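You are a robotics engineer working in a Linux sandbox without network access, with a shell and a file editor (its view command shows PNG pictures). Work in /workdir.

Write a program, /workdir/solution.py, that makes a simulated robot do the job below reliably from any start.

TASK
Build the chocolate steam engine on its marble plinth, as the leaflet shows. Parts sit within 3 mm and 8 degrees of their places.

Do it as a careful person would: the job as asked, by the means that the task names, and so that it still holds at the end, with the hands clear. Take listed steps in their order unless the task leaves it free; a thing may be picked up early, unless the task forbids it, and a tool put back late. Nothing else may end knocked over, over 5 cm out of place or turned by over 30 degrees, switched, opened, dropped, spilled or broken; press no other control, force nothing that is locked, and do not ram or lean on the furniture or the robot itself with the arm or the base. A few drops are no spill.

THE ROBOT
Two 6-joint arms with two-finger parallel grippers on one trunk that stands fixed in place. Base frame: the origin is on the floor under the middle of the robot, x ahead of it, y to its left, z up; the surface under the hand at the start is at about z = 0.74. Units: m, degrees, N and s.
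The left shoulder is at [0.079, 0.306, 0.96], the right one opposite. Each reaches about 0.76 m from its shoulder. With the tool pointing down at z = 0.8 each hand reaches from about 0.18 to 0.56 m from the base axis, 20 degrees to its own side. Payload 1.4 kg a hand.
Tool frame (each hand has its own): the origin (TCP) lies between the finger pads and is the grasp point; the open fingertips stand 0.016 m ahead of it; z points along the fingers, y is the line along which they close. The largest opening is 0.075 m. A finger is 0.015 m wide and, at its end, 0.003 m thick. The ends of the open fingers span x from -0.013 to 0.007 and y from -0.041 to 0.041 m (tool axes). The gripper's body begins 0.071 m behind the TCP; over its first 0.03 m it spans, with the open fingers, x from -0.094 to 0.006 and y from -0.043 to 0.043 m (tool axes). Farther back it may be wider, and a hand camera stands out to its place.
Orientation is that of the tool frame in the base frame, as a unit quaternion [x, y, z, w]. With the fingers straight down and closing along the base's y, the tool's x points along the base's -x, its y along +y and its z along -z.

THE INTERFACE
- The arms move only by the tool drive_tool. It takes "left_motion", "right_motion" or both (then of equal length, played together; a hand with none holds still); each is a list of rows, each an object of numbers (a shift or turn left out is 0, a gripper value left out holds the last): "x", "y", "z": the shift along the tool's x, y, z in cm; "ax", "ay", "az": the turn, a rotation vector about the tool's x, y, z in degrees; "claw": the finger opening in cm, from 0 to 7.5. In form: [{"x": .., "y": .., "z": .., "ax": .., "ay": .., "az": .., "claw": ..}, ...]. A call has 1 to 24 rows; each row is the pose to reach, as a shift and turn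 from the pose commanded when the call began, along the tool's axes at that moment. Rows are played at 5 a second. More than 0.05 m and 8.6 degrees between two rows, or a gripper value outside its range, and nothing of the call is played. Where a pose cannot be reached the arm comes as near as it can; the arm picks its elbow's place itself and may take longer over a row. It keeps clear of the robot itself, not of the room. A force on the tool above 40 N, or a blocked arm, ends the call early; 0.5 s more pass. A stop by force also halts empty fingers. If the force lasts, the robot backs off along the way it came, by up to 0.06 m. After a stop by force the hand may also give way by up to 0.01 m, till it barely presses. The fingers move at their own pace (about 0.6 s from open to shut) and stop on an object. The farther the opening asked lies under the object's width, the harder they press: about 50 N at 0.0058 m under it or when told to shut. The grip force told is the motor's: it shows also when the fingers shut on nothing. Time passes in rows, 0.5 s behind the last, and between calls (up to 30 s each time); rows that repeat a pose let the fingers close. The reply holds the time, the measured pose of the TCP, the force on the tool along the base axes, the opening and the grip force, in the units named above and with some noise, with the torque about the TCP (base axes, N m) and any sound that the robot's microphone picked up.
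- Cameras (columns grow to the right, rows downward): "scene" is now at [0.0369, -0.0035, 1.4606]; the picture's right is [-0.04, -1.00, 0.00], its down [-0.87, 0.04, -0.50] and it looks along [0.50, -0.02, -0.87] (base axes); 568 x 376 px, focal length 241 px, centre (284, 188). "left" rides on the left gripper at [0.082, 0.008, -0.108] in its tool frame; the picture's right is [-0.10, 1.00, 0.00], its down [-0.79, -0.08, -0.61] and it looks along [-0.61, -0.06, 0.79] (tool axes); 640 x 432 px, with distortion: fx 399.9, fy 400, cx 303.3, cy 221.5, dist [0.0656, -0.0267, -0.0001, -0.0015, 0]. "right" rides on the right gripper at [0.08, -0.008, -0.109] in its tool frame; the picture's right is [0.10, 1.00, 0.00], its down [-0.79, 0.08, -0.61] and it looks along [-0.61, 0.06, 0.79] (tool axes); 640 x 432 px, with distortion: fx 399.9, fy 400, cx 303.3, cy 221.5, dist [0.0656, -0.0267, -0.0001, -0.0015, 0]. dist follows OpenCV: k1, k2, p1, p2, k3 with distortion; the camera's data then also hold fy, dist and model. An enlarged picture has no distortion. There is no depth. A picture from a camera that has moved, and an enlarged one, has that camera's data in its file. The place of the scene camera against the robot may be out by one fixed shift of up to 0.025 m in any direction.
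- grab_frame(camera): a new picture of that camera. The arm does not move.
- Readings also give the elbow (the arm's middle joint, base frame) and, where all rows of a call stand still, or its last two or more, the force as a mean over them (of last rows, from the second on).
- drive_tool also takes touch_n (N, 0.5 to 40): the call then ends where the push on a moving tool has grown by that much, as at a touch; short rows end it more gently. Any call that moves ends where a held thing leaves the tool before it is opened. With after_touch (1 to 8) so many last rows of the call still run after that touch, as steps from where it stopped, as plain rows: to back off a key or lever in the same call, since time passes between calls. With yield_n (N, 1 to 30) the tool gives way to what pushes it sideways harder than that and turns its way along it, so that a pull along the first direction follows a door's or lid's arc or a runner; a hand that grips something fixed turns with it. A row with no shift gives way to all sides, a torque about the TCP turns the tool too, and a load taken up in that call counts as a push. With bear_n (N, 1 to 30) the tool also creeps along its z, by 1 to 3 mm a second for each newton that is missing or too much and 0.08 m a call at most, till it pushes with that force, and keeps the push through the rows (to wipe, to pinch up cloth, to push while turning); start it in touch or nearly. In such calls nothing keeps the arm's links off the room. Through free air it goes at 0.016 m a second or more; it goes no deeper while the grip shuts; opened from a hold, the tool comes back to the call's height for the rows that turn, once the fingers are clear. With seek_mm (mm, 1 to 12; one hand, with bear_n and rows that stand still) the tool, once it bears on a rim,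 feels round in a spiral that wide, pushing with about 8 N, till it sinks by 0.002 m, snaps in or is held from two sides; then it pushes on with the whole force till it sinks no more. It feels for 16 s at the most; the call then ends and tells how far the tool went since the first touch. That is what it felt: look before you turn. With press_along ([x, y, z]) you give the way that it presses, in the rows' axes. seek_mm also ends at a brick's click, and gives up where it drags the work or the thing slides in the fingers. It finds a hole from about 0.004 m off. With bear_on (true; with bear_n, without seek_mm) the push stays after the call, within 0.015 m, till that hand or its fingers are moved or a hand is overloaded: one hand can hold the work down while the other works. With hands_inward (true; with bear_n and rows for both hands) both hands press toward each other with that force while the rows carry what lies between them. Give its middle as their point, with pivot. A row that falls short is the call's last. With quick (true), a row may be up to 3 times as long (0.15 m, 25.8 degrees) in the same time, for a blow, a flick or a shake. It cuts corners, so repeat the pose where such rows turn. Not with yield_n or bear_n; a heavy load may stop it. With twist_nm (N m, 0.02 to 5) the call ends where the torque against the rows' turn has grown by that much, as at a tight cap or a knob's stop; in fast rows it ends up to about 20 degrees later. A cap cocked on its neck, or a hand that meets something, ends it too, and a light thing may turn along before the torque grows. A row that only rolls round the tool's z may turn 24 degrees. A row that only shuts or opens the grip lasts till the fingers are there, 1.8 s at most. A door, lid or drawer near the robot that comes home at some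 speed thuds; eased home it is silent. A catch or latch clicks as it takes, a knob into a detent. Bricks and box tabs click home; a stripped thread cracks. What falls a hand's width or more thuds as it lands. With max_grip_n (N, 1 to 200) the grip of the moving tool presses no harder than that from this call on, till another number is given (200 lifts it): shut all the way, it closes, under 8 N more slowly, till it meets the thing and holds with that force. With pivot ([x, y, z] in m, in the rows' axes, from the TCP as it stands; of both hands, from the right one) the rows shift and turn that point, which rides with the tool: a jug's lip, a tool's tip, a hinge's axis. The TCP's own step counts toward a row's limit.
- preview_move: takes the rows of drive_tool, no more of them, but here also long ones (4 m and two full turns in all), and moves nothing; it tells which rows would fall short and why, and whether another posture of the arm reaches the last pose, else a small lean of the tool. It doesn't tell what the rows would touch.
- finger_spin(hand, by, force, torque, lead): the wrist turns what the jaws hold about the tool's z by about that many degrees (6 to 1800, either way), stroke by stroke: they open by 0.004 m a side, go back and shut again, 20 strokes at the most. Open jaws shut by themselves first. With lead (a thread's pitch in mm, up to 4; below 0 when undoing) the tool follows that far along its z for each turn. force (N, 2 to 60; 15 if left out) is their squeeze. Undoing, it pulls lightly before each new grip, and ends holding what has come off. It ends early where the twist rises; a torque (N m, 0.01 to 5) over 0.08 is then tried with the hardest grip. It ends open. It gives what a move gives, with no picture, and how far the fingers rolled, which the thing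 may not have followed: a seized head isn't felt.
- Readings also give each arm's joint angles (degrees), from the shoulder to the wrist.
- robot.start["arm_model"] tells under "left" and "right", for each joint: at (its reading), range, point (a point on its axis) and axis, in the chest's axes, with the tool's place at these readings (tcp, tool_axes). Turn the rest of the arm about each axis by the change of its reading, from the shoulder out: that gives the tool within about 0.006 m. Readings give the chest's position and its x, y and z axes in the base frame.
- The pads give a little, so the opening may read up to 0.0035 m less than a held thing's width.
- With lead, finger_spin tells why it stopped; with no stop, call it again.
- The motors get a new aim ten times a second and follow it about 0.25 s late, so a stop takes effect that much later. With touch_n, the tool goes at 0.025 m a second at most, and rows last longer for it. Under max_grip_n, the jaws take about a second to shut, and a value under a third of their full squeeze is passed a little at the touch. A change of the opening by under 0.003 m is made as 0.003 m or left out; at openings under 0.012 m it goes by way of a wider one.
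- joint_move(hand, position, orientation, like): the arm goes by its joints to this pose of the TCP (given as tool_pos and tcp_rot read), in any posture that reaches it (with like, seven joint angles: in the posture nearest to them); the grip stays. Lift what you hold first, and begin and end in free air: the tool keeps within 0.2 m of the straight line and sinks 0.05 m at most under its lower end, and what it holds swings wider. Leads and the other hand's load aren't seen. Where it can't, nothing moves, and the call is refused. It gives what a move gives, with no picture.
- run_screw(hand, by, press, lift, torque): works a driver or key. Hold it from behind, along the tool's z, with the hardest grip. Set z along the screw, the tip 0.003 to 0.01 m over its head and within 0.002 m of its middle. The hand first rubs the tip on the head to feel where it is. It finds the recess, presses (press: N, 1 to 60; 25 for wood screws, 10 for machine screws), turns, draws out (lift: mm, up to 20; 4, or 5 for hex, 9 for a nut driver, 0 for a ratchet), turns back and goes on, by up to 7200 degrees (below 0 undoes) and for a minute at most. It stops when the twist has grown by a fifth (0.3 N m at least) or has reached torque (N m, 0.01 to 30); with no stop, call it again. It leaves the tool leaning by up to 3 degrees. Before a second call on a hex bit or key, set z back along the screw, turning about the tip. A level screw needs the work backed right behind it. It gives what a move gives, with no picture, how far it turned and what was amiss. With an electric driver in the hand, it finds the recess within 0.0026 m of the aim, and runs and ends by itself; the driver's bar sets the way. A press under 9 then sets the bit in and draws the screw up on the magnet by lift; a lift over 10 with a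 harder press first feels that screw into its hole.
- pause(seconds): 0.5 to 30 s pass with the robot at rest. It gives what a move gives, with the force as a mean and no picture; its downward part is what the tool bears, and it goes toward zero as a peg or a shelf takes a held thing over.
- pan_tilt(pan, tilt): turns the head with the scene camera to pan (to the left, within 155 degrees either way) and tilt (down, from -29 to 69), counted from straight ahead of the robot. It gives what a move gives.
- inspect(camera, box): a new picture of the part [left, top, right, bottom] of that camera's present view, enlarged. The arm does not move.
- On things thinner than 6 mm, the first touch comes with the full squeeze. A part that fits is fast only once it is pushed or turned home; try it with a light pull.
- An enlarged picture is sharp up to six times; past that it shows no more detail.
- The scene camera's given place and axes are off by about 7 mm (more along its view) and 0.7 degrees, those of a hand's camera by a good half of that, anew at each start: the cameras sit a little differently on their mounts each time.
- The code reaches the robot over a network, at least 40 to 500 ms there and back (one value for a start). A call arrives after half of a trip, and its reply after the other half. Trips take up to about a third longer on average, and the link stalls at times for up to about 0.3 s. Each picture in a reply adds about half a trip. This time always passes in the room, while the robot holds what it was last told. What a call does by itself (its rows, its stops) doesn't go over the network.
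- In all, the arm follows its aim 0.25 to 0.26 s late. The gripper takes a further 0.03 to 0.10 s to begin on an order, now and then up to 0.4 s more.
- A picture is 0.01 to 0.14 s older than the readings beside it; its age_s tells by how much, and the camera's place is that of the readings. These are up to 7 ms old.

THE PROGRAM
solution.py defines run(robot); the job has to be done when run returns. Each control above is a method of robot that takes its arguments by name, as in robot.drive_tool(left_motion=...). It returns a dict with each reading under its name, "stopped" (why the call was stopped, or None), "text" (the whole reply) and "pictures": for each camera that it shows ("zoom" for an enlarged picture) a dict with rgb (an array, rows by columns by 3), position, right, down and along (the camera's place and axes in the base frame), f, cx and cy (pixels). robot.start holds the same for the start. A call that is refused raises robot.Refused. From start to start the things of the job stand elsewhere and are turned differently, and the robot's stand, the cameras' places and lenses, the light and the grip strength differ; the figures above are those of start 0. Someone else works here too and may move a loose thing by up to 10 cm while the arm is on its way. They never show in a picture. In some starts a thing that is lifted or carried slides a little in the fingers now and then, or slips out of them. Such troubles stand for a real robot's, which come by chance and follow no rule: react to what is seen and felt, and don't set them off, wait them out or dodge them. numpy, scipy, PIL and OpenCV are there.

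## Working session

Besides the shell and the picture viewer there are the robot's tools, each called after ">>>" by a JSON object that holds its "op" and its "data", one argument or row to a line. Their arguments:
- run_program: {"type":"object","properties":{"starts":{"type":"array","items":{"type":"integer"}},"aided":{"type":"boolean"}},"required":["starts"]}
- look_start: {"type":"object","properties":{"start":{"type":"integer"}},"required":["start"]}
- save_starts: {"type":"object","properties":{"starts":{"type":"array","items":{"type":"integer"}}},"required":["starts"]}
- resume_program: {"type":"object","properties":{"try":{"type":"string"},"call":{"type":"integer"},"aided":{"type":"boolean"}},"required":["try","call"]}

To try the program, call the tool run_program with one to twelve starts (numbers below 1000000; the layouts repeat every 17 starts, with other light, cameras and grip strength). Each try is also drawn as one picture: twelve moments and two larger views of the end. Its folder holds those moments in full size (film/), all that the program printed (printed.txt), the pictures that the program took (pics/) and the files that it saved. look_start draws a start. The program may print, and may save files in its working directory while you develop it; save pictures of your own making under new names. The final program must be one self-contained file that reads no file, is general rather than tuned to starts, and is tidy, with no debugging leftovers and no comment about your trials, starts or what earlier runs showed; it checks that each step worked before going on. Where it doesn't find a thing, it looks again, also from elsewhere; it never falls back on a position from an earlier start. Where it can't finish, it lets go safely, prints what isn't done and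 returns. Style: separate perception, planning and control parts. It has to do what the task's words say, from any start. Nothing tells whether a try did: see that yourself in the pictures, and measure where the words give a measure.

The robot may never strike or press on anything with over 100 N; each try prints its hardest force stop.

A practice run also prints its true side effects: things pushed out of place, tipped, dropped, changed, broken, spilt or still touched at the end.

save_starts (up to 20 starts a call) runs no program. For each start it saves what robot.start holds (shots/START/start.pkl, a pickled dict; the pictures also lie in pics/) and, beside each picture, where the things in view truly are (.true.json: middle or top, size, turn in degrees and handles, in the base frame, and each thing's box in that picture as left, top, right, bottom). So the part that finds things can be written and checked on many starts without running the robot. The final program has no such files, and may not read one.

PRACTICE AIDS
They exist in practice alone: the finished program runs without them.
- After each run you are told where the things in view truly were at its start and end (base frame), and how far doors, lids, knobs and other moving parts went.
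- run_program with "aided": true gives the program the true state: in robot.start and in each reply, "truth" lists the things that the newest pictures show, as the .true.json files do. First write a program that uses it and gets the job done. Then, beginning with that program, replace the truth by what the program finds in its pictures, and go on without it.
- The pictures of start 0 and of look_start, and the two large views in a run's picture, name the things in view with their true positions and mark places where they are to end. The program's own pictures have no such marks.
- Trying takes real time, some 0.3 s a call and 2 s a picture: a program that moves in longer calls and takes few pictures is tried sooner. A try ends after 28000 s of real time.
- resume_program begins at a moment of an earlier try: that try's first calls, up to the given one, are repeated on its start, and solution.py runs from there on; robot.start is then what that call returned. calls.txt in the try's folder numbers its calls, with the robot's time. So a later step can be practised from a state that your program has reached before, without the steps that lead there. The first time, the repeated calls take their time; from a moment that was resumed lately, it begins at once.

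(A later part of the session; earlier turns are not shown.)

```bash
cd /workdir && ls && wc -l src/*.py && cat L.sh S.sh brief.sh dry.sh && cat rec.py && cat exp/dbg.py
```

```text
L.sh
S.sh
adjust.py
brief.sh
build.py
colfit.py
dev.py
dimfit.py
dims.json
dry.sh
ed.py
exp
finger.json
grid.py
lib.py
models0.py
mont.py
old
pics
rec.py
runs
shots
show.py
sim.py
solution.py
src
start0
tmp
    89 src/10_geometry.py
    68 src/20_kinematics.py
   164 src/30_solids.py
   278 src/40_catalogue.py
   189 src/50_pictures.py
   188 src/52_fitting.py
   190 src/54_finding.py
   326 src/56_scene.py
   375 src/60_grasping.py
    99 src/62_paths.py
    72 src/64_sliding.py
   269 src/70_control.py
   536 src/80_task.py
  2843 total
L () 
{ 
    awk -F'[][]' -v a=$2 -v b=$3 '$2+0>=a && $2+0<=b' runs/$1/log.txt | cut -c1-140 | grep -E "${4:-look|LOWER|SEAT|PLAN|CLOSE}";
    echo
}
#!/bin/bash
# S.sh OUT RUN n n ... : contact sheet
o=$1; shift; cd /workdir; rm -f tmp/a.png tmp/$o.png
python3 -c "import sys; sys.argv=['x']+'$*'.split(); exec(open('show.py').read())" && [ $o != a ] && mv tmp/a.png tmp/$o.png
#!/bin/bash
# brief.sh RUN [pattern]
for d in /workdir/runs/$1*; do echo "== $(basename $d)"; grep -E "${2:-TROUBLE|SEATED|LOWERED|PRESS|STOP|SOUND|CRASH|END|SURVEY}" $d/log.txt | cut -c1-${3:-150}; done
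#!/bin/bash
# dry.sh "[starts a]" "[starts b]" only
cd /workdir
for k in 1 2; do timeout 560 python3 -c "import sys; sys.path.insert(0,'/workdir')
from sim import *
for s in ${!k}: dry(s,${3:-None})" > tmp/o$k 2>&1 & done; wait; cat tmp/o1 tmp/o2
"""Recorded looks of a run, as views again."""
import sys; sys.path.insert(0,'/workdir')
from lib import *
import pickle,glob,time
np.set_printoptions(precision=2,suppress=True,linewidth=200)
U=np.r_[[1e3]*3,[1/DEG]*3]
KINDS={k.name:k for k in FIXTURES+PARTS}
def records(d):
    f=open(f'/workdir/runs/{d}/looks.pkl','rb'); R={}
    while True:
        try: r=pickle.load(f); r['dir']=d; R[r['n']]=r
        except (EOFError,pickle.UnpicklingError): return R
def things_of(L): return [Thing(T,KINDS[n].shape,sp,KINDS[n],None if s is None else SEATS[s]) for n,T,s,sp in L]
def held_of(h): return h and Thing(h[1],KINDS[h[0]].shape,kind=KINDS[h[0]])
def view_of(r,before=False):
    rgb=cv2.imread(f"/workdir/runs/{r['dir']}/look{r['n']:03d}.jpg")[...,::-1].astype(np.float32); riders=[]; held=None
    if 'mount' in r:
        riders=[Body(inv(r['mount']),s) for s in finger_shapes(r['gap'])]; held=held_of(r['held0' if before else 'held'])
        if held: riders.append(Body(inv(r['mount'])@held.pose,held.shape))
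    v=View(rgb,r['f'],r['centre'],Body(r['prior'][0] if before else r['camera'],None,r['prior'][1]),r['tint'],riders)
    return v,things_of(r['before' if before and 'before' in r else 'things']),held
def overlay(view,edges):
    im=(255*(np.clip(view.smooth,0,255)/255.)**.7).astype(np.uint8)
    for e in edges:
        if not len(e.points): continue
        loc,miss,w=e.match(.5*MM)
        for u,k in zip(view.pixels(loc),w): cv2.circle(im,tuple(int(round(c*8)) for c in u),11,(0,255,0) if k>.2 else (255,0,255),-1,cv2.LINE_AA,3)
    return im[...,::-1].copy()
def picture(r):
    v,T,held=view_of(r); shown=[t for t in T if v.may_show(t)]; E=[Edges(v,t,shown,2*MM) for t in shown]
    if held:
        b=v.placed_riders()[-1]; v.riders=v.riders[:-1]; E.append(Edges(v,b,shown+[b],2*MM))
    return overlay(v,E)
def sheet(ims,names,cols=None,w=None):
    cols=cols or (1 if len(ims)==1 else 2 if len(ims)<=4 else 3); w=w or (1100 if cols==1 else 680 if cols==2 else 500); out=[]
    for im,n in zip(ims,names):
        im=cv2.resize(im,(w,int(w*ims[0].shape[0]/ims[0].shape[1])),interpolation=cv2.INTER_AREA); cv2.putText(im,str(n),(5,22),0,.7,(0,255,255),2); out.append(im)
    while len(out)%cols: out.append(0*out[0])
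    cv2.imwrite('/workdir/tmp/a.png',np.vstack([np.hstack(out[i:i+cols]) for i in range(0,len(out),cols)]))
# ---- development add-on: logging and overlays
import time, pickle, traceback
_T0=time.process_time(); _LOG=open('log.txt','w'); _REC=open('looks.pkl','wb'); _N=[0]; _B=[None]; _CALLS=[0]
np.set_printoptions(precision=1,suppress=True,linewidth=200)
_U=np.r_[[1e3]*3,[1/DEG]*3]
def log(*a):
    print(f'[{_CALLS[0]:4d}]',*[' '.join(str(x).split()).replace('[ ','[').replace(' ]',']') for x in a],file=_LOG,flush=True)
def dump_things(things): return [(t.kind.name,t.pose,SEATS.index(t.seat) if t.seat else None,t.spread) for t in things]
def dump_held(a): return a.held and (a.held.kind.name,a.held.pose,a.held_width)
def dump_state(b): return dict(things=dump_things(b.scene.things),arms={s:(a.model.state.copy(),a.model.covariance.copy(),a.model.mount,a.model.last_q,a.tint,a.q,a.gap,dump_held(a)) for s,a in b.arms.items()},head=b.watcher.head.camera and b.watcher.head.camera.pose,failures=list(b.failures),active=b.active and b.active.side)
def wrap(cls,name):
    def deco(f):
        old=getattr(cls,name); setattr(cls,name,lambda *a,**k:f(old,*a,**k))
    return deco
def record(view,**k):
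    _N[0]+=1; cv2.imwrite(f'look{_N[0]:03d}.jpg',np.clip(view.raw+.5,0,255).astype(np.uint8)[...,::-1],[cv2.IMWRITE_JPEG_QUALITY,96,cv2.IMWRITE_JPEG_SAMPLING_FACTOR,cv2.IMWRITE_JPEG_SAMPLING_FACTOR_444])
    pickle.dump(dict(n=_N[0],f=view.f,centre=view.middle+.5,tint=view.table_colour[:2],prior=view.prior,camera=view.camera.pose,things=dump_things(_B[0].scene.things),**k),_REC); _REC.flush()
@wrap(View,'__init__')
def _(old,self,rgb,*a): old(self,rgb,*a); self.raw=rgb; self.prior=(self.camera.pose,self.camera.spread)
@wrap(Builder,'__init__')
def _(old,self,robot): old(self,robot); _B[0]=self
@wrap(Rig,'call')
def _(old,self,control,**k):
    _CALLS[0]+=1; r=old(self,control,**k)
    if r.get('stopped') or 'as far as' in r.get('text',''): log('STOP',r.get('stopped'),[l for l in r['text'].split('\n') if 'as far' in l])
    for l in r.get('text','').split('\n'):
        if 'sound' in l.lower() or 'heard' in l.lower(): log('SOUND',l)
    return r
@wrap(Trouble,'__init__')
def _(old,self,*a): old(self,*a); a and log('TROUBLE',*a)
_lh=locate_held; _lb=locate_body; _H=[None]
def locate_body(*a,**k): r=_lb(*a,**k); _H[0]=(round(r[0],2),r[1]); return r
@wrap(Watcher,'look')
def _(old,self,arm,*a,**k):
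    before=arm.tool; g=dump_held(arm); T=dump_things(self.scene.things); view,fit=old(self,arm,*a,**k)
    record(view,before=T,held0=g,held=dump_held(arm),gap=arm.gap,mount=arm.model.mount,side=arm.side,q=arm.q)
    d=pose_step(inv(before)@arm.tool)*_U
    s=' '.join(f'{t.kind.name[:4]}:{fit.support(t)[0]:.2f}/{fit.support(t)[1]}' for t in fit.edges if fit.support(t)[1]>25 and fit.support(t)[0]<.55) if fit else 'NO FIT'
    h=f'held {_H[0][0]:.2f}/{_H[0][1]} {pose_step(arm.held.pose@inv(g[1]))*_U}' if arm.held and g else ''
    log(f' look{_N[0]} d={np.linalg.norm(d[:3]):.1f}mm {np.linalg.norm(d[3:]):.1f}deg sup {fit.overall_support(fit.edges)[0] if fit else 0:.2f}',s,h); return view,fit
@wrap(Head,'view')
def _(old,self): v=old(self); self.last=v; return v
@wrap(Watcher,'survey')
def _(old,self,*a):
    old(self,*a); record(self.head.last); log(f'SURVEY{_N[0]} missing',[k.name for k in self.scene.missing(FIXTURES+PARTS)])
@wrap(Watcher,'measure_hand')
def _(old,self,arm): r=old(self,arm); log('mount',r,pose_step(inv(nominal_mount(arm.side))@arm.model.mount)*_U); return r
def _F(a): return np.array(a._read("ft_force")).round()
@wrap(Arm,'settle')
def _(old,self,goal,across,up,point=PAD,*a,**k):
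    n=_CALLS[0]; m0=self.miss(goal,point); r=old(self,goal,across,up,point,*a,**k); m=self.miss(goal,point)
    if _CALLS[0]>n: log(f'settle {r} n={_CALLS[0]-n} to {m[0]*1e3} {m[1]/DEG:.1f}')
    return r
@wrap(Arm,'travel')
def _(old,self,goal,*a,**k):
    old(self,goal,*a,**k); m=self.miss(self.model.tool(goal)); log(f'travel {self.side[0]} q={(goal/DEG).round().astype(int)} miss {m[0]*1e3} {m[1]/DEG:.1f}')
def tstr(T):
    ax=T[:3,2]; return f'({T[0,3]*1e3:.0f},{T[1,3]*1e3:.0f},{T[2,3]*1e3:.0f}) {np.arccos(np.clip(abs(ax[2]),0,1))/DEG:.0f}{"v" if ax[2]<0 else "^"} yaw{np.arctan2(T[1,0],T[0,0])/DEG:.0f}'
@wrap(TransferPlanner,'plan')
def _(old,self,in_hand=None):
    t0=time.process_time(); p=old(self,in_hand)
    log(f'PLAN {self.kind.name} {"in hand" if in_hand else tstr(self.thing.pose)} ->',p and f'{p.side[0]} cost {p.cost:.1f}/{p.taking_cost:.0f} w{p.grasp.width*1e3:.0f} {"seat%d"%SEATS.index(p.seat) if p.seat else "table"} {tstr(p.goal@p.grasp.tool)}'+('' if in_hand else f' from {tstr(p.taking(self.thing))}'),f'{time.process_time()-t0:.0f}s'); return p
@wrap(Arm,'close')
def _(old,self,f): T=self.tool; old(self,f); log(f'CLOSE gap {self.gap*1e3:.1f} F {self._read("grasp_force")} moved {pose_step(inv(T)@self.tool)[:3]*1e3}')
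@wrap(Arm,'line')
def _(old,self,goal,*a,**k):
    old(self,goal,*a,**k); m=self.miss(goal); log(f'line miss {m[0]*1e3} {m[1]/DEG:.1f} F={_F(self)}')
@wrap(Arm,'bear')
def _(old,self,load):
    T=self.tool; old(self,load)
    if load<0 or pose_gap(T,self.tool)[0]>1*MM: log(f'PRESS {load} went {(self.tool-T)[:3,3]*1e3} F={_F(self)}')
@wrap(Scene,'relocate_engine')
def _(old,self,v): r=old(self,v); log(f'ENGINE moved {r*1e3:.1f}'); return r
@wrap(Scene,'forget_unseen')
def _(old,self,v): T=list(self.things); old(self,v); log('FORGOT',[t.kind.name for t in T if t not in self.things])
@wrap(Watcher,'identify')
def _(old,self,arm,t):
    T=t.pose; n=_N[0]; old(self,arm,t); o,a=t.kind.misfit(t.pose,T); log(f'identified {t.kind.name} {o*1e3} {a/DEG:.1f} views {_N[0]-n}')
@wrap(Builder,'lower')
def _(old,self,arm,goal,entry):
    r=old(self,arm,goal,entry); o,a=arm.held.kind.misfit(arm.tool@arm.held.pose,goal()); log(f'LOWERED {r} {self.scene.first(PLINTH).pose[:3,:3].T@o*1e3} {a/DEG:.1f}'); return r
_js=judge_seating
def judge_seating(view,scene,t,seat):
    r=_js(view,scene,t,seat); place=scene.seat_pose(seat)
    if r[0]<1: log('  verdict',t.kind.name,r[0],_H[0],r[1] is not None and _B[0].scene.first(PLINTH).pose[:3,:3].T@t.kind.misfit(r[1],place)[0]*1e3,r[1] is not None and round(t.kind.misfit(r[1],place)[1]/DEG))
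    return r
@wrap(Watcher,'check_seat')
def _(old,self,arm,t,seat):
    try: old(self,arm,t,seat)
    finally: o,a=t.kind.misfit(t.pose,self.scene.seat_pose(seat)); log(f'SEATED {t.seat is not None} {t.kind.name} {self.scene.first(PLINTH).pose[:3,:3].T@o*1e3} {a/DEG:.1f}')
@wrap(Watcher,'inspect_engine')
def _(old,self,arm): log('INSPECT'); old(self,arm)
@wrap(Builder,'advance')
def _(old,self):
    pickle.dump(dump_state(self),open(f'state{_CALLS[0]:04d}.pkl','wb')); old(self)
_bs=better_site
def better_site(scene,models):
    t0=time.process_time(); p=_bs(scene,models); P=scene.first(PLINTH).pose
    log('SITE',p and f'{p.side} cost {p.cost:.1f} w{p.grasp.width*1e3:.0f} {(p.goal-P)[:2,3]*1e3} {pose_step(inv(P)@p.goal)[5]/DEG:.0f}',f'{time.process_time()-t0:.0f}s'); return p
_ds=dragging_stroke
def dragging_stroke(model,thing,others):
    r=_ds(model,thing,others); log('STROKE',thing.kind.name,tstr(thing.pose),f'r {np.linalg.norm((thing.centre-ARM_BASE[model.side]-model.state[model.SHIFT])[:2])*1e3:.0f}',r and f'{tstr(r[0])} tip {(apply(r[0],FINGERTIP)-thing.centre)*1e3} q {model.joints(r[0])[0]/DEG} pull {r[1]*1e3}'); return r
_wd=way_down
def way_down(tool,balls,obstacles,lowest):
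    r=_wd(tool,balls,obstacles,lowest)
    if r[1]>lowest+7*MM: log('NARROW',r[0]*1e3,round(r[1]*1e3),round(lowest*1e3))
    return r
@wrap(Watcher,'look_at_engine')
def _(old,self,arm,f):
    r=old(self,arm,f)
    if r[1]<100: log('  engine edges',r[1])
    return r
_run=run
def run(robot):
    try: _run(robot)
    except BaseException: traceback.print_exc(); log('CRASH',traceback.format_exc())
    log('END open',[s.kind.name for s in SEATS if not _B[0].scene.occupant(s)],f'cpu {time.process_time()-_T0:.0f}')
def _guard(old,self,*a):
    try: return old(self,*a)
    except Trouble: raise
    except Exception: log('CRASH',traceback.format_exc()); raise
wrap(Builder,'advance')(_guard); wrap(Builder,'recover')(_guard)
@wrap(Scene,'fence')
def _(old,self,v): old(self,v); log('FENCE',[np.abs(b.corners[:,1]).min().round(2) for b in self.bounds[1:]])
```

```bash
cd /workdir && cat src/80_task.py
```

```text
# ======================================================================================
# The job: watching
# ======================================================================================

class Watcher:
    """Keeps the scene, and the arms' models, true to what the cameras see."""

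    def __init__(self, scene, head, arms):
        self.scene, self.head, self.arms = scene, head, arms
        self.doubts = {}

    def look(self, arm, focus, doubtful=None):
        """Locate the arm, and what it holds, from a picture; gives the view and, if it holds good, the fit."""
        view = arm.view(focus)
        fit = locate_camera(view, self.scene.things, doubtful)
        good = fit and fit.overall_support(fit.edges)[0] > 0.5
        if good:
            arm.model.learn(view.camera, fit.spread(view.camera))
        if fit:
            fit.undo([t for t in fit.edges if fit.support(t)[0] < 0.5 or t.kind is PLINTH] if good else fit.slots)
        self.scene.reseat()
        if arm.held:
            locate_held(view, arm.held, arm.model.mount, self.scene.things)
        if good:
            self._watch_seats(view, fit)
        return view, fit if good else None

    def _watch_seats(self, view, fit):
        """Count for each seated part how many pictures in a row have failed to show it where they should."""
        for thing in [t for t in fit.edges if t.seat and not self.scene.is_covered(t)]:
            share, count = fit.support(thing)
            if count > 2 * FEW_EDGES:
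                amiss = share < 0.5 and seems_absent(view, thing, self.scene.without(thing), share)
                self.doubts[thing] = self.doubts.get(thing, 0) + 1 if amiss else 0

    def suspect(self):
        """A seated part that the latest pictures have cast doubt on, if there is one."""
        return next((t for t in self.scene.things if t.seat and self.doubts.get(t, 0) > 1), None)

    def look_at_engine(self, arm, focus):
        """Look, and make sure that the engine stands where it did; gives the view and the number of its edges."""
        view, fit = self.look(arm, focus)
        fit = fit or Fit(view, self.scene.things, self.scene.engine(), [], reaches=[1.2 * MM])
        share, count = fit.overall_support(self.scene.engine())
        if share < 0.35 and count > 2 * FEW_EDGES:
            raise SceneChanged("the engine is not where it was")
        return view, count

    def look_past(self, arm, focus):
        """Look at the engine; if the part in the hand hides it, also with that part held to either side."""
        if self.look_at_engine(arm, focus)[1] < 4 * FEW_EDGES:
            start, tools = arm.q, moved(arm.tool, np.outer(BOTH, 45 * MM * self.scene.first(PLINTH).pose[:3, 1]))
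            goals, room = arm.model.joints(tools)
            clear = clearance(tools, arm.balls(arm.gap), self.scene.obstacles, 12 * MM) > 10 * MM
            for goal in goals[(room > 0) & clear]:
                arm.travel(goal)
                self.look_at_engine(arm, focus)
            arm.travel(start)

    def visit(self, arm, target, distance, count, margin, blockers=()):
        """Bring the hand camera to that many places in turn from which it sees the target."""
        for goal in viewpoints(arm.model, self.scene.obstacles, target, distance, count, margin, blockers):
            arm.travel(goal, margin=margin - 12 * MM)
            yield

    def look_round(self, arm, thing):
        """Views of a part whose pose is in doubt: from where the hand is, and then from other sides."""
        yield self.look(arm, thing.centre, thing)[0]
        for _ in self.visit(arm, thing.centre, 0.23, 3, 45 * MM, self.scene.without(thing)):
            yield self.look(arm, thing.centre, thing)[0]

    def identify(self, arm, thing):
        """Look at a loose part with an open mind, till it is plain how it lies; it may also have been moved."""
        others, earlier, seen = self.scene.without(thing), [], False
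        for view in self.look_round(arm, thing):
            finder = Finder(view, thing.kind, others, aloft=is_aloft(thing))
            merits = finder.candidates([view.project(thing.centre)], rival=thing, most=10) or finder.candidates()
            for guess in merits:
                merits[guess] *= np.prod([borne_out(old, guess, others) for old in earlier])
            earlier.append(view)
            if merits:
                best, seen = max(merits, key=merits.get), True
                thing.pose = thing.kind.nearest_twin(best.pose, thing.pose)
                thing.spread = resting_spread(thing, 2 * MM, 3 * DEG, tilt=2 * DEG)
                plain = all(alike(guess, best) or merit < 0.8 * merits[best] for guess, merit in merits.items())
                if plain and borne_out(view, best, others) > 0.55:
                    return
            elif not seen and len(earlier) > 1:
                break
        if not seen:
            self.scene.things.remove(thing)
            raise SceneChanged(f"the {thing.kind.name} is not where it was")

    def examine(self, arm, thing):
        """Go and look at a loose part from nearby."""
        next(self.visit(arm, thing.centre, 0.23, 1, 45 * MM, self.scene.without(thing)), None)
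        self.identify(arm, thing)

    def check_seat(self, arm, thing, seat):
        """Count a part as seated unless the pictures show otherwise; then it is loose again, or missing."""
        sureness, seen, self.doubts[thing] = 0.0, False, 0
        for view in self.look_round(arm, thing):
            verdict, T = judge_seating(view, self.scene, thing, seat)
            sureness += verdict
            if T is not None:
                thing.pose, seen = T, True
            if abs(sureness) >= 1:
                break
        if sureness >= 0:
            thing.seat, thing.spread = seat, SEATED_SPREAD
            return self.scene.reseat()
        thing.seat, thing.spread = None, level_spread(thing.pose, 2 * MM, 2 * MM, 3 * DEG, 3 * DEG)
        if not seen:
            self.scene.things.remove(thing)
        raise Trouble(f"the {thing.kind.name} doesn't sit in its place")

    def inspect_engine(self, arm):
        """Look the engine over from three sides for missing parts, and closely at any that doesn't show seated."""
        target, parts = self.scene.first(PLINTH).centre + 50 * MM * Z, self.scene.engine()[1:]
        sureness = {thing: 0.0 for thing in parts if not self.scene.is_covered(thing)}
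        for _ in self.visit(arm, target, 0.28, 3, 50 * MM):
            view, _ = self.look_at_engine(arm, target)
            self.scene.search(view, PARTS, aloft=True)
            for thing in sureness:
                sureness[thing] += judge_seating(view, self.scene, thing, thing.seat)[0]
        for thing in [t for t in sureness if sureness[t] < 1]:
            self.check_seat(arm, thing, thing.seat)

    def follow(self, arm, thing):
        """Refine where a part is that should not have moved; tells whether it is still there."""
        view, fit = self.look(arm, thing.centre)
        share, count = fit.support(thing) if fit and thing in fit.edges else (0, FEW_EDGES)
        if share < 0.5 and count >= FEW_EDGES:
            believed = thing.pose
            share, count = locate_body(view, thing, self.scene.things, [believed], 6 * MM)
            if share < 0.45 or count < FEW_EDGES:
                thing.pose = believed
        return share >= 0.45 or count < FEW_EDGES

    def survey(self):
        """Bring the scene up to date with the scene camera; the arms have to be parked."""
        view = self.head.view()
        if self.scene.first(PLINTH):
            distance = self.scene.relocate_engine(view)
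            for arm in self.arms:
                arm.model.shake(min(distance / 2, 4 * MM))
            self.scene.forget_unseen(view)
        else:
            self.scene.things = []
            self.scene.search(view, FIXTURES, doubt=15 * MM)
            if not self.scene.first(PLINTH):
                self.head.look_elsewhere()
                raise Trouble("the plinth is nowhere to be seen")
            self.scene.level(view)
            self.scene.fence(view)
        self.scene.search(view, FIXTURES + self.not_in_hand())

    def not_in_hand(self):
        return without_each(PARTS, [arm.held.kind for arm in self.arms if arm.held])

    def measure_hand(self, arm):
        """Find how the camera sits on the hand; tells whether it could."""
        if arm.gap < WIDEST - 2 * MM:
            arm.open(WIDEST)
        mount = measure_mount(arm.view(bare=True), arm.gap)
        if mount is not None:
            arm.model.mount, arm.model.mount_measured = mount, True
        return arm.model.mount_measured

    def calibrate(self, arm):
        """Learn the arm's errors by looking at the plinth from several sides."""
        target = self.scene.first(PLINTH).centre
        for _ in self.visit(arm, target, 0.28, 3, 70 * MM):
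            if not arm.model.mount_measured:
                self.measure_hand(arm)
            self.look_at_engine(arm, target)

    def sweep(self, arm, kind):
        """Search that arm's half of the table for a part with the hand camera."""
        for x, y in itertools.product((0.35, 0.65), ARM_BASE[arm.side][1] + np.array([-0.2, 0, 0.2])):
            target = np.array([x, y, TABLE_Z])
            for _ in self.visit(arm, target, 0.3, 1, 70 * MM):
                self.scene.search(self.look(arm, target)[0], [k for k in self.not_in_hand() if k is kind])
            if self.scene.loose(kind):
                return


# ======================================================================================
# The job: building
# ======================================================================================

PRESS_N = 2.5
SETBACKS = Trouble, ValueError, LookupError  # the latter two come from fits and plans that have nothing to go on
MOST_TROUBLES, MOST_DETOURS = 24, 8
NUDGES = np.array([(0, 0), (0, 0), (1.8, 0), (-1.8, 0), (0, 1.5), (0, -1.5)]) * MM


class Builder:
    """Builds the engine, part by part, checking each step and starting over on a part where one fails."""

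    def __init__(self, robot):
        rig, self.scene = Rig(robot), Scene()
        self.arms = {side: Arm(rig, self.scene, side) for side in SIDES}
        self.watcher = Watcher(self.scene, Head(rig), list(self.arms.values()))
        self.active, self.origin = None, None
        self.models = [arm.model for arm in self.arms.values()]
        self.uncalibrated, self.sited, self.inspected = list(self.arms.values()), False, True
        self.failures, self.detours = [], 0

    def use(self, side):
        """Park whichever arm is not that one."""
        for arm in self.arms.values():
            if arm.side != side and np.abs(arm.q - parked(arm.side)).max() > 10 * DEG:
                arm.travel(parked(arm.side), margin=30 * MM)
        self.active = self.arms.get(side)
        return self.active

    def planner(self, thing):
        seats = [seat for seat in self.scene.open_seats() if seat.kind is thing.kind]
        return TransferPlanner(self.scene, self.models, thing, seats, self.failures, self.active and self.active.side,
                               self.detours)

    @contextlib.contextmanager
    def attempt(self, arm, tool):
        """If what is done with the tool at that pose fails, later plans are to shun it."""
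        try:
            yield
        except Trouble:
            self.failures.append((arm.side, tool))
            raise

    def count_detour(self, kind):
        self.detours += 1
        if self.detours > MOST_DETOURS:
            raise Trouble(f"the {kind.name} doesn't get any nearer to its place")

    # ---- sliding things

    def slide_plinth(self, transfer):
        """Take the bare plinth by a pillar and slide it; everything is then measured anew."""
        arm, plinth = self.use(transfer.side), self.scene.first(PLINTH)
        tool = transfer.taking(plinth)
        arm.travel(arm.model.joints(drawn_back(tool, HOVER))[0], transfer.grasp.opening)
        for distance in (0.6 * HOVER, 0):
            self.watcher.look_at_engine(arm, tool[:3, 3])
            arm.line(drawn_back(tool, distance), touch_n=GUARD_N)
            arm.settle(drawn_back(tool, distance), 1.5 * MM, 2 * MM)
        try:
            arm.close(PLINTH.grip_n)
            if abs(arm.gap - transfer.grasp.width) < 4 * MM:
                arm.haul(blend(plinth.pose, transfer.goal, OVERSHOOT) @ inv(plinth.pose) @ arm.tool)
        finally:
            plinth.pose = levelled(arm.tool @ inv(transfer.grasp.tool), TABLE_Z)
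            arm.open(transfer.grasp.opening)
        arm.line(drawn_back(arm.tool, HOVER))
        self.use(None)
        self.scene.things.remove(plinth)
        self.uncalibrated = list(self.arms.values())
        for model in self.models:
            model.shake(3 * MM)
        self.watcher.survey()

    def drag(self, arm, thing, tool, pull):
        """Bear on a part with the shut fingertips, and draw it along."""
        planned = thing.centre
        arm.travel(arm.model.joints(moved(tool, LIFT * Z))[0], 0)
        for height in (10 * MM, 0):
            if not self.watcher.follow(arm, thing):
                raise SceneChanged(f"the {thing.kind.name} has moved")
            arm.line(moved(tool, thing.centre - planned + height * Z), 6 * MM, free=height > 0, touch_n=GUARD_N)
        arm.bear(-PRESS_N)
        arm.line(moved(arm.tool, pull), 4 * MM, free=False)
        arm.rest()
        thing.pose = moved(thing.pose, pull)
        arm.line(moved(arm.tool, LIFT * Z))
        arm.open(WIDEST)
        self.watcher.examine(arm, thing)
        self.count_detour(thing.kind)

    # ---- taking a part

    def choose(self):
        """A loose part of the present step, and the first carry of its way to its seat, or None if it has none."""
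        kinds = list(dict.fromkeys(seat.kind for seat in self.scene.open_seats()))
        here = self.active.tool[:3, 3] if self.active else np.zeros(3)
        parts = sorted((t for t in self.scene.loose() if t.kind in kinds),
                       key=lambda t: (kinds.index(t.kind), np.linalg.norm(t.centre - here)))
        for thing in parts:
            if transfer := self.planner(thing).plan():
                return thing, transfer
        if parts:
            return parts[self.detours % len(parts)], None
        for kind, side in itertools.product(kinds, SIDES):
            self.watcher.sweep(self.use(side), kind)
            if self.scene.loose(kind):
                return self.choose()
        raise Trouble(f"the {kinds[0].name} is nowhere to be seen")

    def hover_over(self, thing, transfer):
        """Bring a hand over the part, planning anew till what it sees bears the plan out; gives that plan."""
        for attempt in range(5):
            arm, tool = self.use(transfer.side), transfer.taking(thing)
            arm.travel(arm.model.joints(drawn_back(tool, HOVER))[0], transfer.grasp.opening)
            if attempt == 0 or not self.watcher.follow(arm, thing):
                self.watcher.identify(arm, thing)
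            distance, angle = pose_gap(arm.tool, drawn_back(transfer.taking(thing), HOVER))
            if pose_gap(tool, transfer.taking(thing))[1] > 20 * DEG or not self.planner(thing).allows(transfer):
                transfer = self.planner(thing).plan()
                if transfer is None:
                    break
            elif distance < 12 * MM and angle < 10 * DEG:
                return transfer
        raise Trouble(f"there is no way to take the {thing.kind.name} to its place")

    def close_on(self, arm, thing, transfer):
        """Shut the fingers on the part, the more exactly placed the less they overlap it."""
        tool, leeway = transfer.taking(thing), (1.5 if transfer.grasp.risk < 0.5 else 1) * MM
        arm.settle(tool, leeway, leeway, turn=3 * DEG, tries=4)
        arm.close(thing.kind.grip_n)
        if not -4.5 * MM < arm.gap - transfer.grasp.width < 2.5 * MM:
            arm.open(transfer.grasp.opening)
            raise Trouble(f"the fingers have not closed squarely on the {thing.kind.name}")

    def take(self, thing, transfer):
        """Pick a loose part up."""
        transfer = self.hover_over(thing, transfer)
        arm = self.active
        with self.attempt(arm, transfer.taking(thing)):
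            for distance, leeway in ((0.6 * HOVER, 2 * MM), (0, 1 * MM)):
                goal = drawn_back(transfer.taking(thing), distance)
                arm.line(goal, touch_n=GUARD_N)
                arm.settle(goal, leeway, leeway)
                if not self.watcher.follow(arm, thing):
                    raise SceneChanged(f"the {thing.kind.name} has moved")
            self.close_on(arm, thing, transfer)
        self.scene.things.remove(thing)
        self.origin, grip = thing.pose, transfer.grip(thing, arm.tool)
        arm.hold(Held(grip, thing.shape, kind=thing.kind, anchor=grip))
        arm.line(moved(arm.tool, LIFT * Z))
        self.watcher.look(arm, apply(arm.tool, arm.held.centre))

    def fetch(self):
        """Pick the next part up or, if a close look shows that it lies too far out for that, drag it nearer."""
        thing, transfer = self.choose()
        if transfer is None or is_precarious(thing, transfer):
            arm = self.use(nearer_side(thing.centre))
            self.watcher.examine(arm, thing)
            transfer = self.planner(thing).plan()
            if transfer is None or (is_precarious(thing, transfer) and self.detours < 3):
                if stroke := dragging_stroke(arm.model, thing, self.scene.without(thing)):
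                    return self.drag(arm, thing, *stroke)
            if transfer is None:
                for seat in self.planner(thing).seats:
                    if pose_gap(thing.pose, self.scene.seat_pose(seat))[0] < 8 * MM:
                        return self.watcher.check_seat(arm, thing, seat)
                raise Trouble(f"the {thing.kind.name} is out of reach")
        self.take(thing, transfer)

    # ---- leaving a part

    def bring_over(self, arm, goal):
        tool = goal @ inv(arm.held.pose)
        arm.travel(clear_above(arm.model, tool, arm.balls(arm.gap), self.scene.things))

    def aim(self, arm, goal, height):
        """Hold the part that far over its goal (a function, as it is refined), as nearly as the camera can tell."""
        for _ in range(4):
            tool = moved(goal(), height * Z) @ inv(arm.held.pose)
            if pose_gap(arm.tool, tool)[0] > 4 * MM:
                arm.line(tool, 6 * MM, touch_n=GUARD_N)
                if arm.miss(tool)[0][2] < -9 * MM:
                    raise Trouble(f"something is in the way of the {arm.held.kind.name}")
            arm.settle(tool, 0.7 * MM, 1.5 * MM, arm.held.pose[:3, 3])
            self.watcher.look_at_engine(arm, goal()[:3, 3])
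            offset, angle = arm.held.kind.misfit(arm.tool @ arm.held.pose, goal())
            if np.linalg.norm(offset[:2]) < 1.1 * MM and angle < 1.5 * DEG:
                return

    def come_down(self, arm, goal, height):
        """If the part's way down to that far over its goal is narrow, go it slowly and where it is widest."""
        tool = goal() @ inv(arm.held.pose)
        aside, narrow = way_down(tool, arm.balls(arm.gap), self.scene.without(self.scene.first(PLINTH)), height)
        if narrow > height + 7 * MM:
            self.aim(arm, lambda: moved(goal(), aside), min(narrow, (arm.tool - tool)[2, 3]))
            if not arm.creep(moved(goal(), aside + height * Z) @ inv(arm.held.pose), arm.held.pose[:3, 3]):
                raise Trouble(f"something is in the way of the {arm.held.kind.name}")

    def sink(self, arm, goal, height):
        """Let the part down to that far over its goal, pressing gently if it sticks; tells whether it got there."""
        tool, foot = moved(goal, height * Z) @ inv(arm.held.pose), arm.held.pose[:3, 3]
        arm.line(tool, 3 * MM, free=False, touch_n=GUARD_N)
        if arm.miss(tool, foot)[0][2] < -2 * MM:
            arm.press(PRESS_N)
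        return arm.miss(tool, foot)[0][2] > -2.3 * MM

    def lower(self, arm, goal, entry):
        """Let the part down past its guides, which begin that far over its goal; tells whether they have caught it."""
        if entry < 7 * MM or self.sink(arm, goal(), entry - 4.5 * MM):
            self.sink(arm, goal(), -0.3 * MM)
        self.watcher.look_at_engine(arm, goal()[:3, 3])
        offset, angle = arm.held.kind.misfit(arm.tool @ arm.held.pose, goal())
        across, up = 2.5 * MM if entry < 5 * MM else 4 * MM, np.clip(entry - 3 * MM, 2.5 * MM, 5 * MM)
        return np.linalg.norm(offset[:2]) < across and offset[2] < up and angle < 10 * DEG

    def release(self, arm, T):
        """Let go of the part, which is to come to rest at that pose, and draw the hand back; gives the part."""
        thing = Thing(T, arm.held.shape, level_spread(T, 1.5 * MM, 1.5 * MM, 3 * DEG, 3 * DEG), arm.held.kind)
        opening = parting_gap(arm.tool, arm.gap, self.scene.things)
        self.scene.things.append(thing)
        arm.open(opening)
        arm.line(drawn_back(arm.tool, HOVER))
        return thing

    def set_aside(self, arm, goal):
        """Put the part in the hand down on the table, from just over it if the fingers reach lower than it does."""
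        self.bring_over(arm, goal)
        boards = [t for t in self.scene.things if t.kind is BOARD]
        room = clearance(goal @ inv(arm.held.pose), hand_balls(arm.gap + SPARE_TO_LEAVE), boards, 1.5 * MM)
        for height, stride in ((20 * MM, 6 * MM), (7 * MM, 6 * MM), (-room, 3 * MM)):
            self.watcher.look(arm, goal[:3, 3])
            arm.line(moved(goal, height * Z) @ inv(arm.held.pose), stride, free=height > MOST_DROP, touch_n=GUARD_N)
        self.watcher.identify(arm, self.release(arm, goal))

    def fit(self, arm, seat, goal_now):
        """Put the part in the hand into its seat, at that pose or sliding down from it."""
        relative, nudge = inv(self.scene.seat_pose(seat)) @ goal_now, np.zeros(3)
        entry = max(seat.entry * MM - relative[2, 3], 0)

        def goal():
            return moved(self.scene.seat_pose(seat) @ relative, nudge)

        self.bring_over(arm, goal())
        self.watcher.look_past(arm, goal()[:3, 3])
        self.come_down(arm, goal, entry + 4 * MM)
        sight = unit((goal()[:3, 3] - (arm.tool @ arm.model.mount)[:3, 3]) * (1, 1, 0))
        for along, across in NUDGES:
            nudge = along * sight + across * np.cross(Z, sight)
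            self.aim(arm, goal, entry + 4 * MM)
            if self.lower(arm, goal, entry):
                return self.watcher.check_seat(arm, self.release(arm, moved(goal(), -relative[2, 3] * Z - nudge)), seat)
            height = (arm.tool @ arm.held.pose)[2, 3] - goal()[2, 3]
            arm.line(moved(arm.tool, max(entry + 4 * MM - height, 3 * MM) * Z), 5 * MM)
        self.failures.append((arm.side, goal() @ inv(arm.held.pose)))
        raise Trouble(f"the {seat.kind.name} doesn't go into its place")

    def carry(self, arm):
        """Take the part in the hand to its seat or, for another grasp, to a free place on the table."""
        grasp = Grasp(inv(arm.held.pose), arm.gap + 1 * MM, 0.0)
        transfer = self.planner(arm.held).plan((arm.side, grasp))
        if transfer is None:
            self.failures += 2 * [(arm.side, self.origin @ grasp.tool)]
            self.set_aside(arm, self.origin)
            raise Trouble("the grasp was of no use")
        if transfer.seat:
            with self.attempt(arm, transfer.goal @ grasp.tool):
                self.fit(arm, transfer.seat, transfer.goal)
            self.detours = 0
        else:
            kind = arm.held.kind
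            self.set_aside(arm, transfer.goal)
            self.count_detour(kind)

    # ---- the whole job

    def near_engine(self):
        """Whether the working hand is close enough to the parts on the engine to have upset one."""
        seated = [t for t in self.scene.things if t.seat]
        return bool(self.active) and any(np.linalg.norm(t.centre - self.active.tool[:3, 3]) < 0.1 for t in seated)

    def advance(self):
        """Do the next thing that the job needs."""
        holding = self.active and self.active.held
        if self.uncalibrated:
            self.watcher.calibrate(self.use(self.uncalibrated[0].side))
            self.uncalibrated.pop(0)
        elif not self.sited:
            self.sited = True
            if transfer := better_site(self.scene, self.models):
                self.slide_plinth(transfer)
        elif not holding and (thing := self.watcher.suspect()):
            self.watcher.check_seat(self.use(nearer_side(thing.centre)), thing, thing.seat)
        elif not self.inspected and not holding:
            self.watcher.inspect_engine(self.use(nearer_side(self.scene.first(PLINTH).centre)))
            self.inspected = True
        elif holding:
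            self.carry(self.active)
            self.inspected = self.inspected and bool(self.scene.open_seats())
        else:
            self.fetch()

    def recover(self, trouble):
        """Get the hand clear after some trouble, and look the table over."""
        arm = self.active
        if arm and arm.tool[2, 3] < TABLE_Z + 0.2:
            arm.bias_doubt = 0.7
            arm.line(moved(arm.tool, 25 * MM * Z) if arm.held else drawn_back(arm.tool, 35 * MM))
        if isinstance(trouble, SceneChanged) or not (arm and arm.held):
            self.use(None)
            self.watcher.survey()
            self.active = arm
            self.inspected = self.inspected and not self.scene.missing(self.watcher.not_in_hand())

    def leave_off(self):
        """Set down what is still in a hand, and get both arms clear."""
        for _ in range(3):
            try:
                if self.active and self.active.held:
                    self.set_aside(self.active, self.origin)
                return self.use(None)
            except SETBACKS as trouble:
                print(f"Trouble: {trouble}.")

    def build(self):
        for arm in self.arms.values():
            with contextlib.suppress(*SETBACKS):
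                self.watcher.measure_hand(arm)
        pending, troubles = SceneChanged(), 0
        while (self.scene.open_seats() or not self.inspected) and troubles < MOST_TROUBLES:
            try:
                if pending:
                    self.recover(pending)
                    pending = None
                self.advance()
            except SETBACKS as trouble:
                print(f"Trouble: {trouble}.")
                pending, troubles = trouble, troubles + 1
                self.inspected = self.inspected and not self.near_engine()
        self.leave_off()
        lacking = [seat.kind.name for seat in SEATS if not self.scene.occupant(seat)]
        print(f"Not in place: {', '.join(lacking)}." if lacking else "The engine is built.")


def run(robot):
    Builder(robot).build()
```

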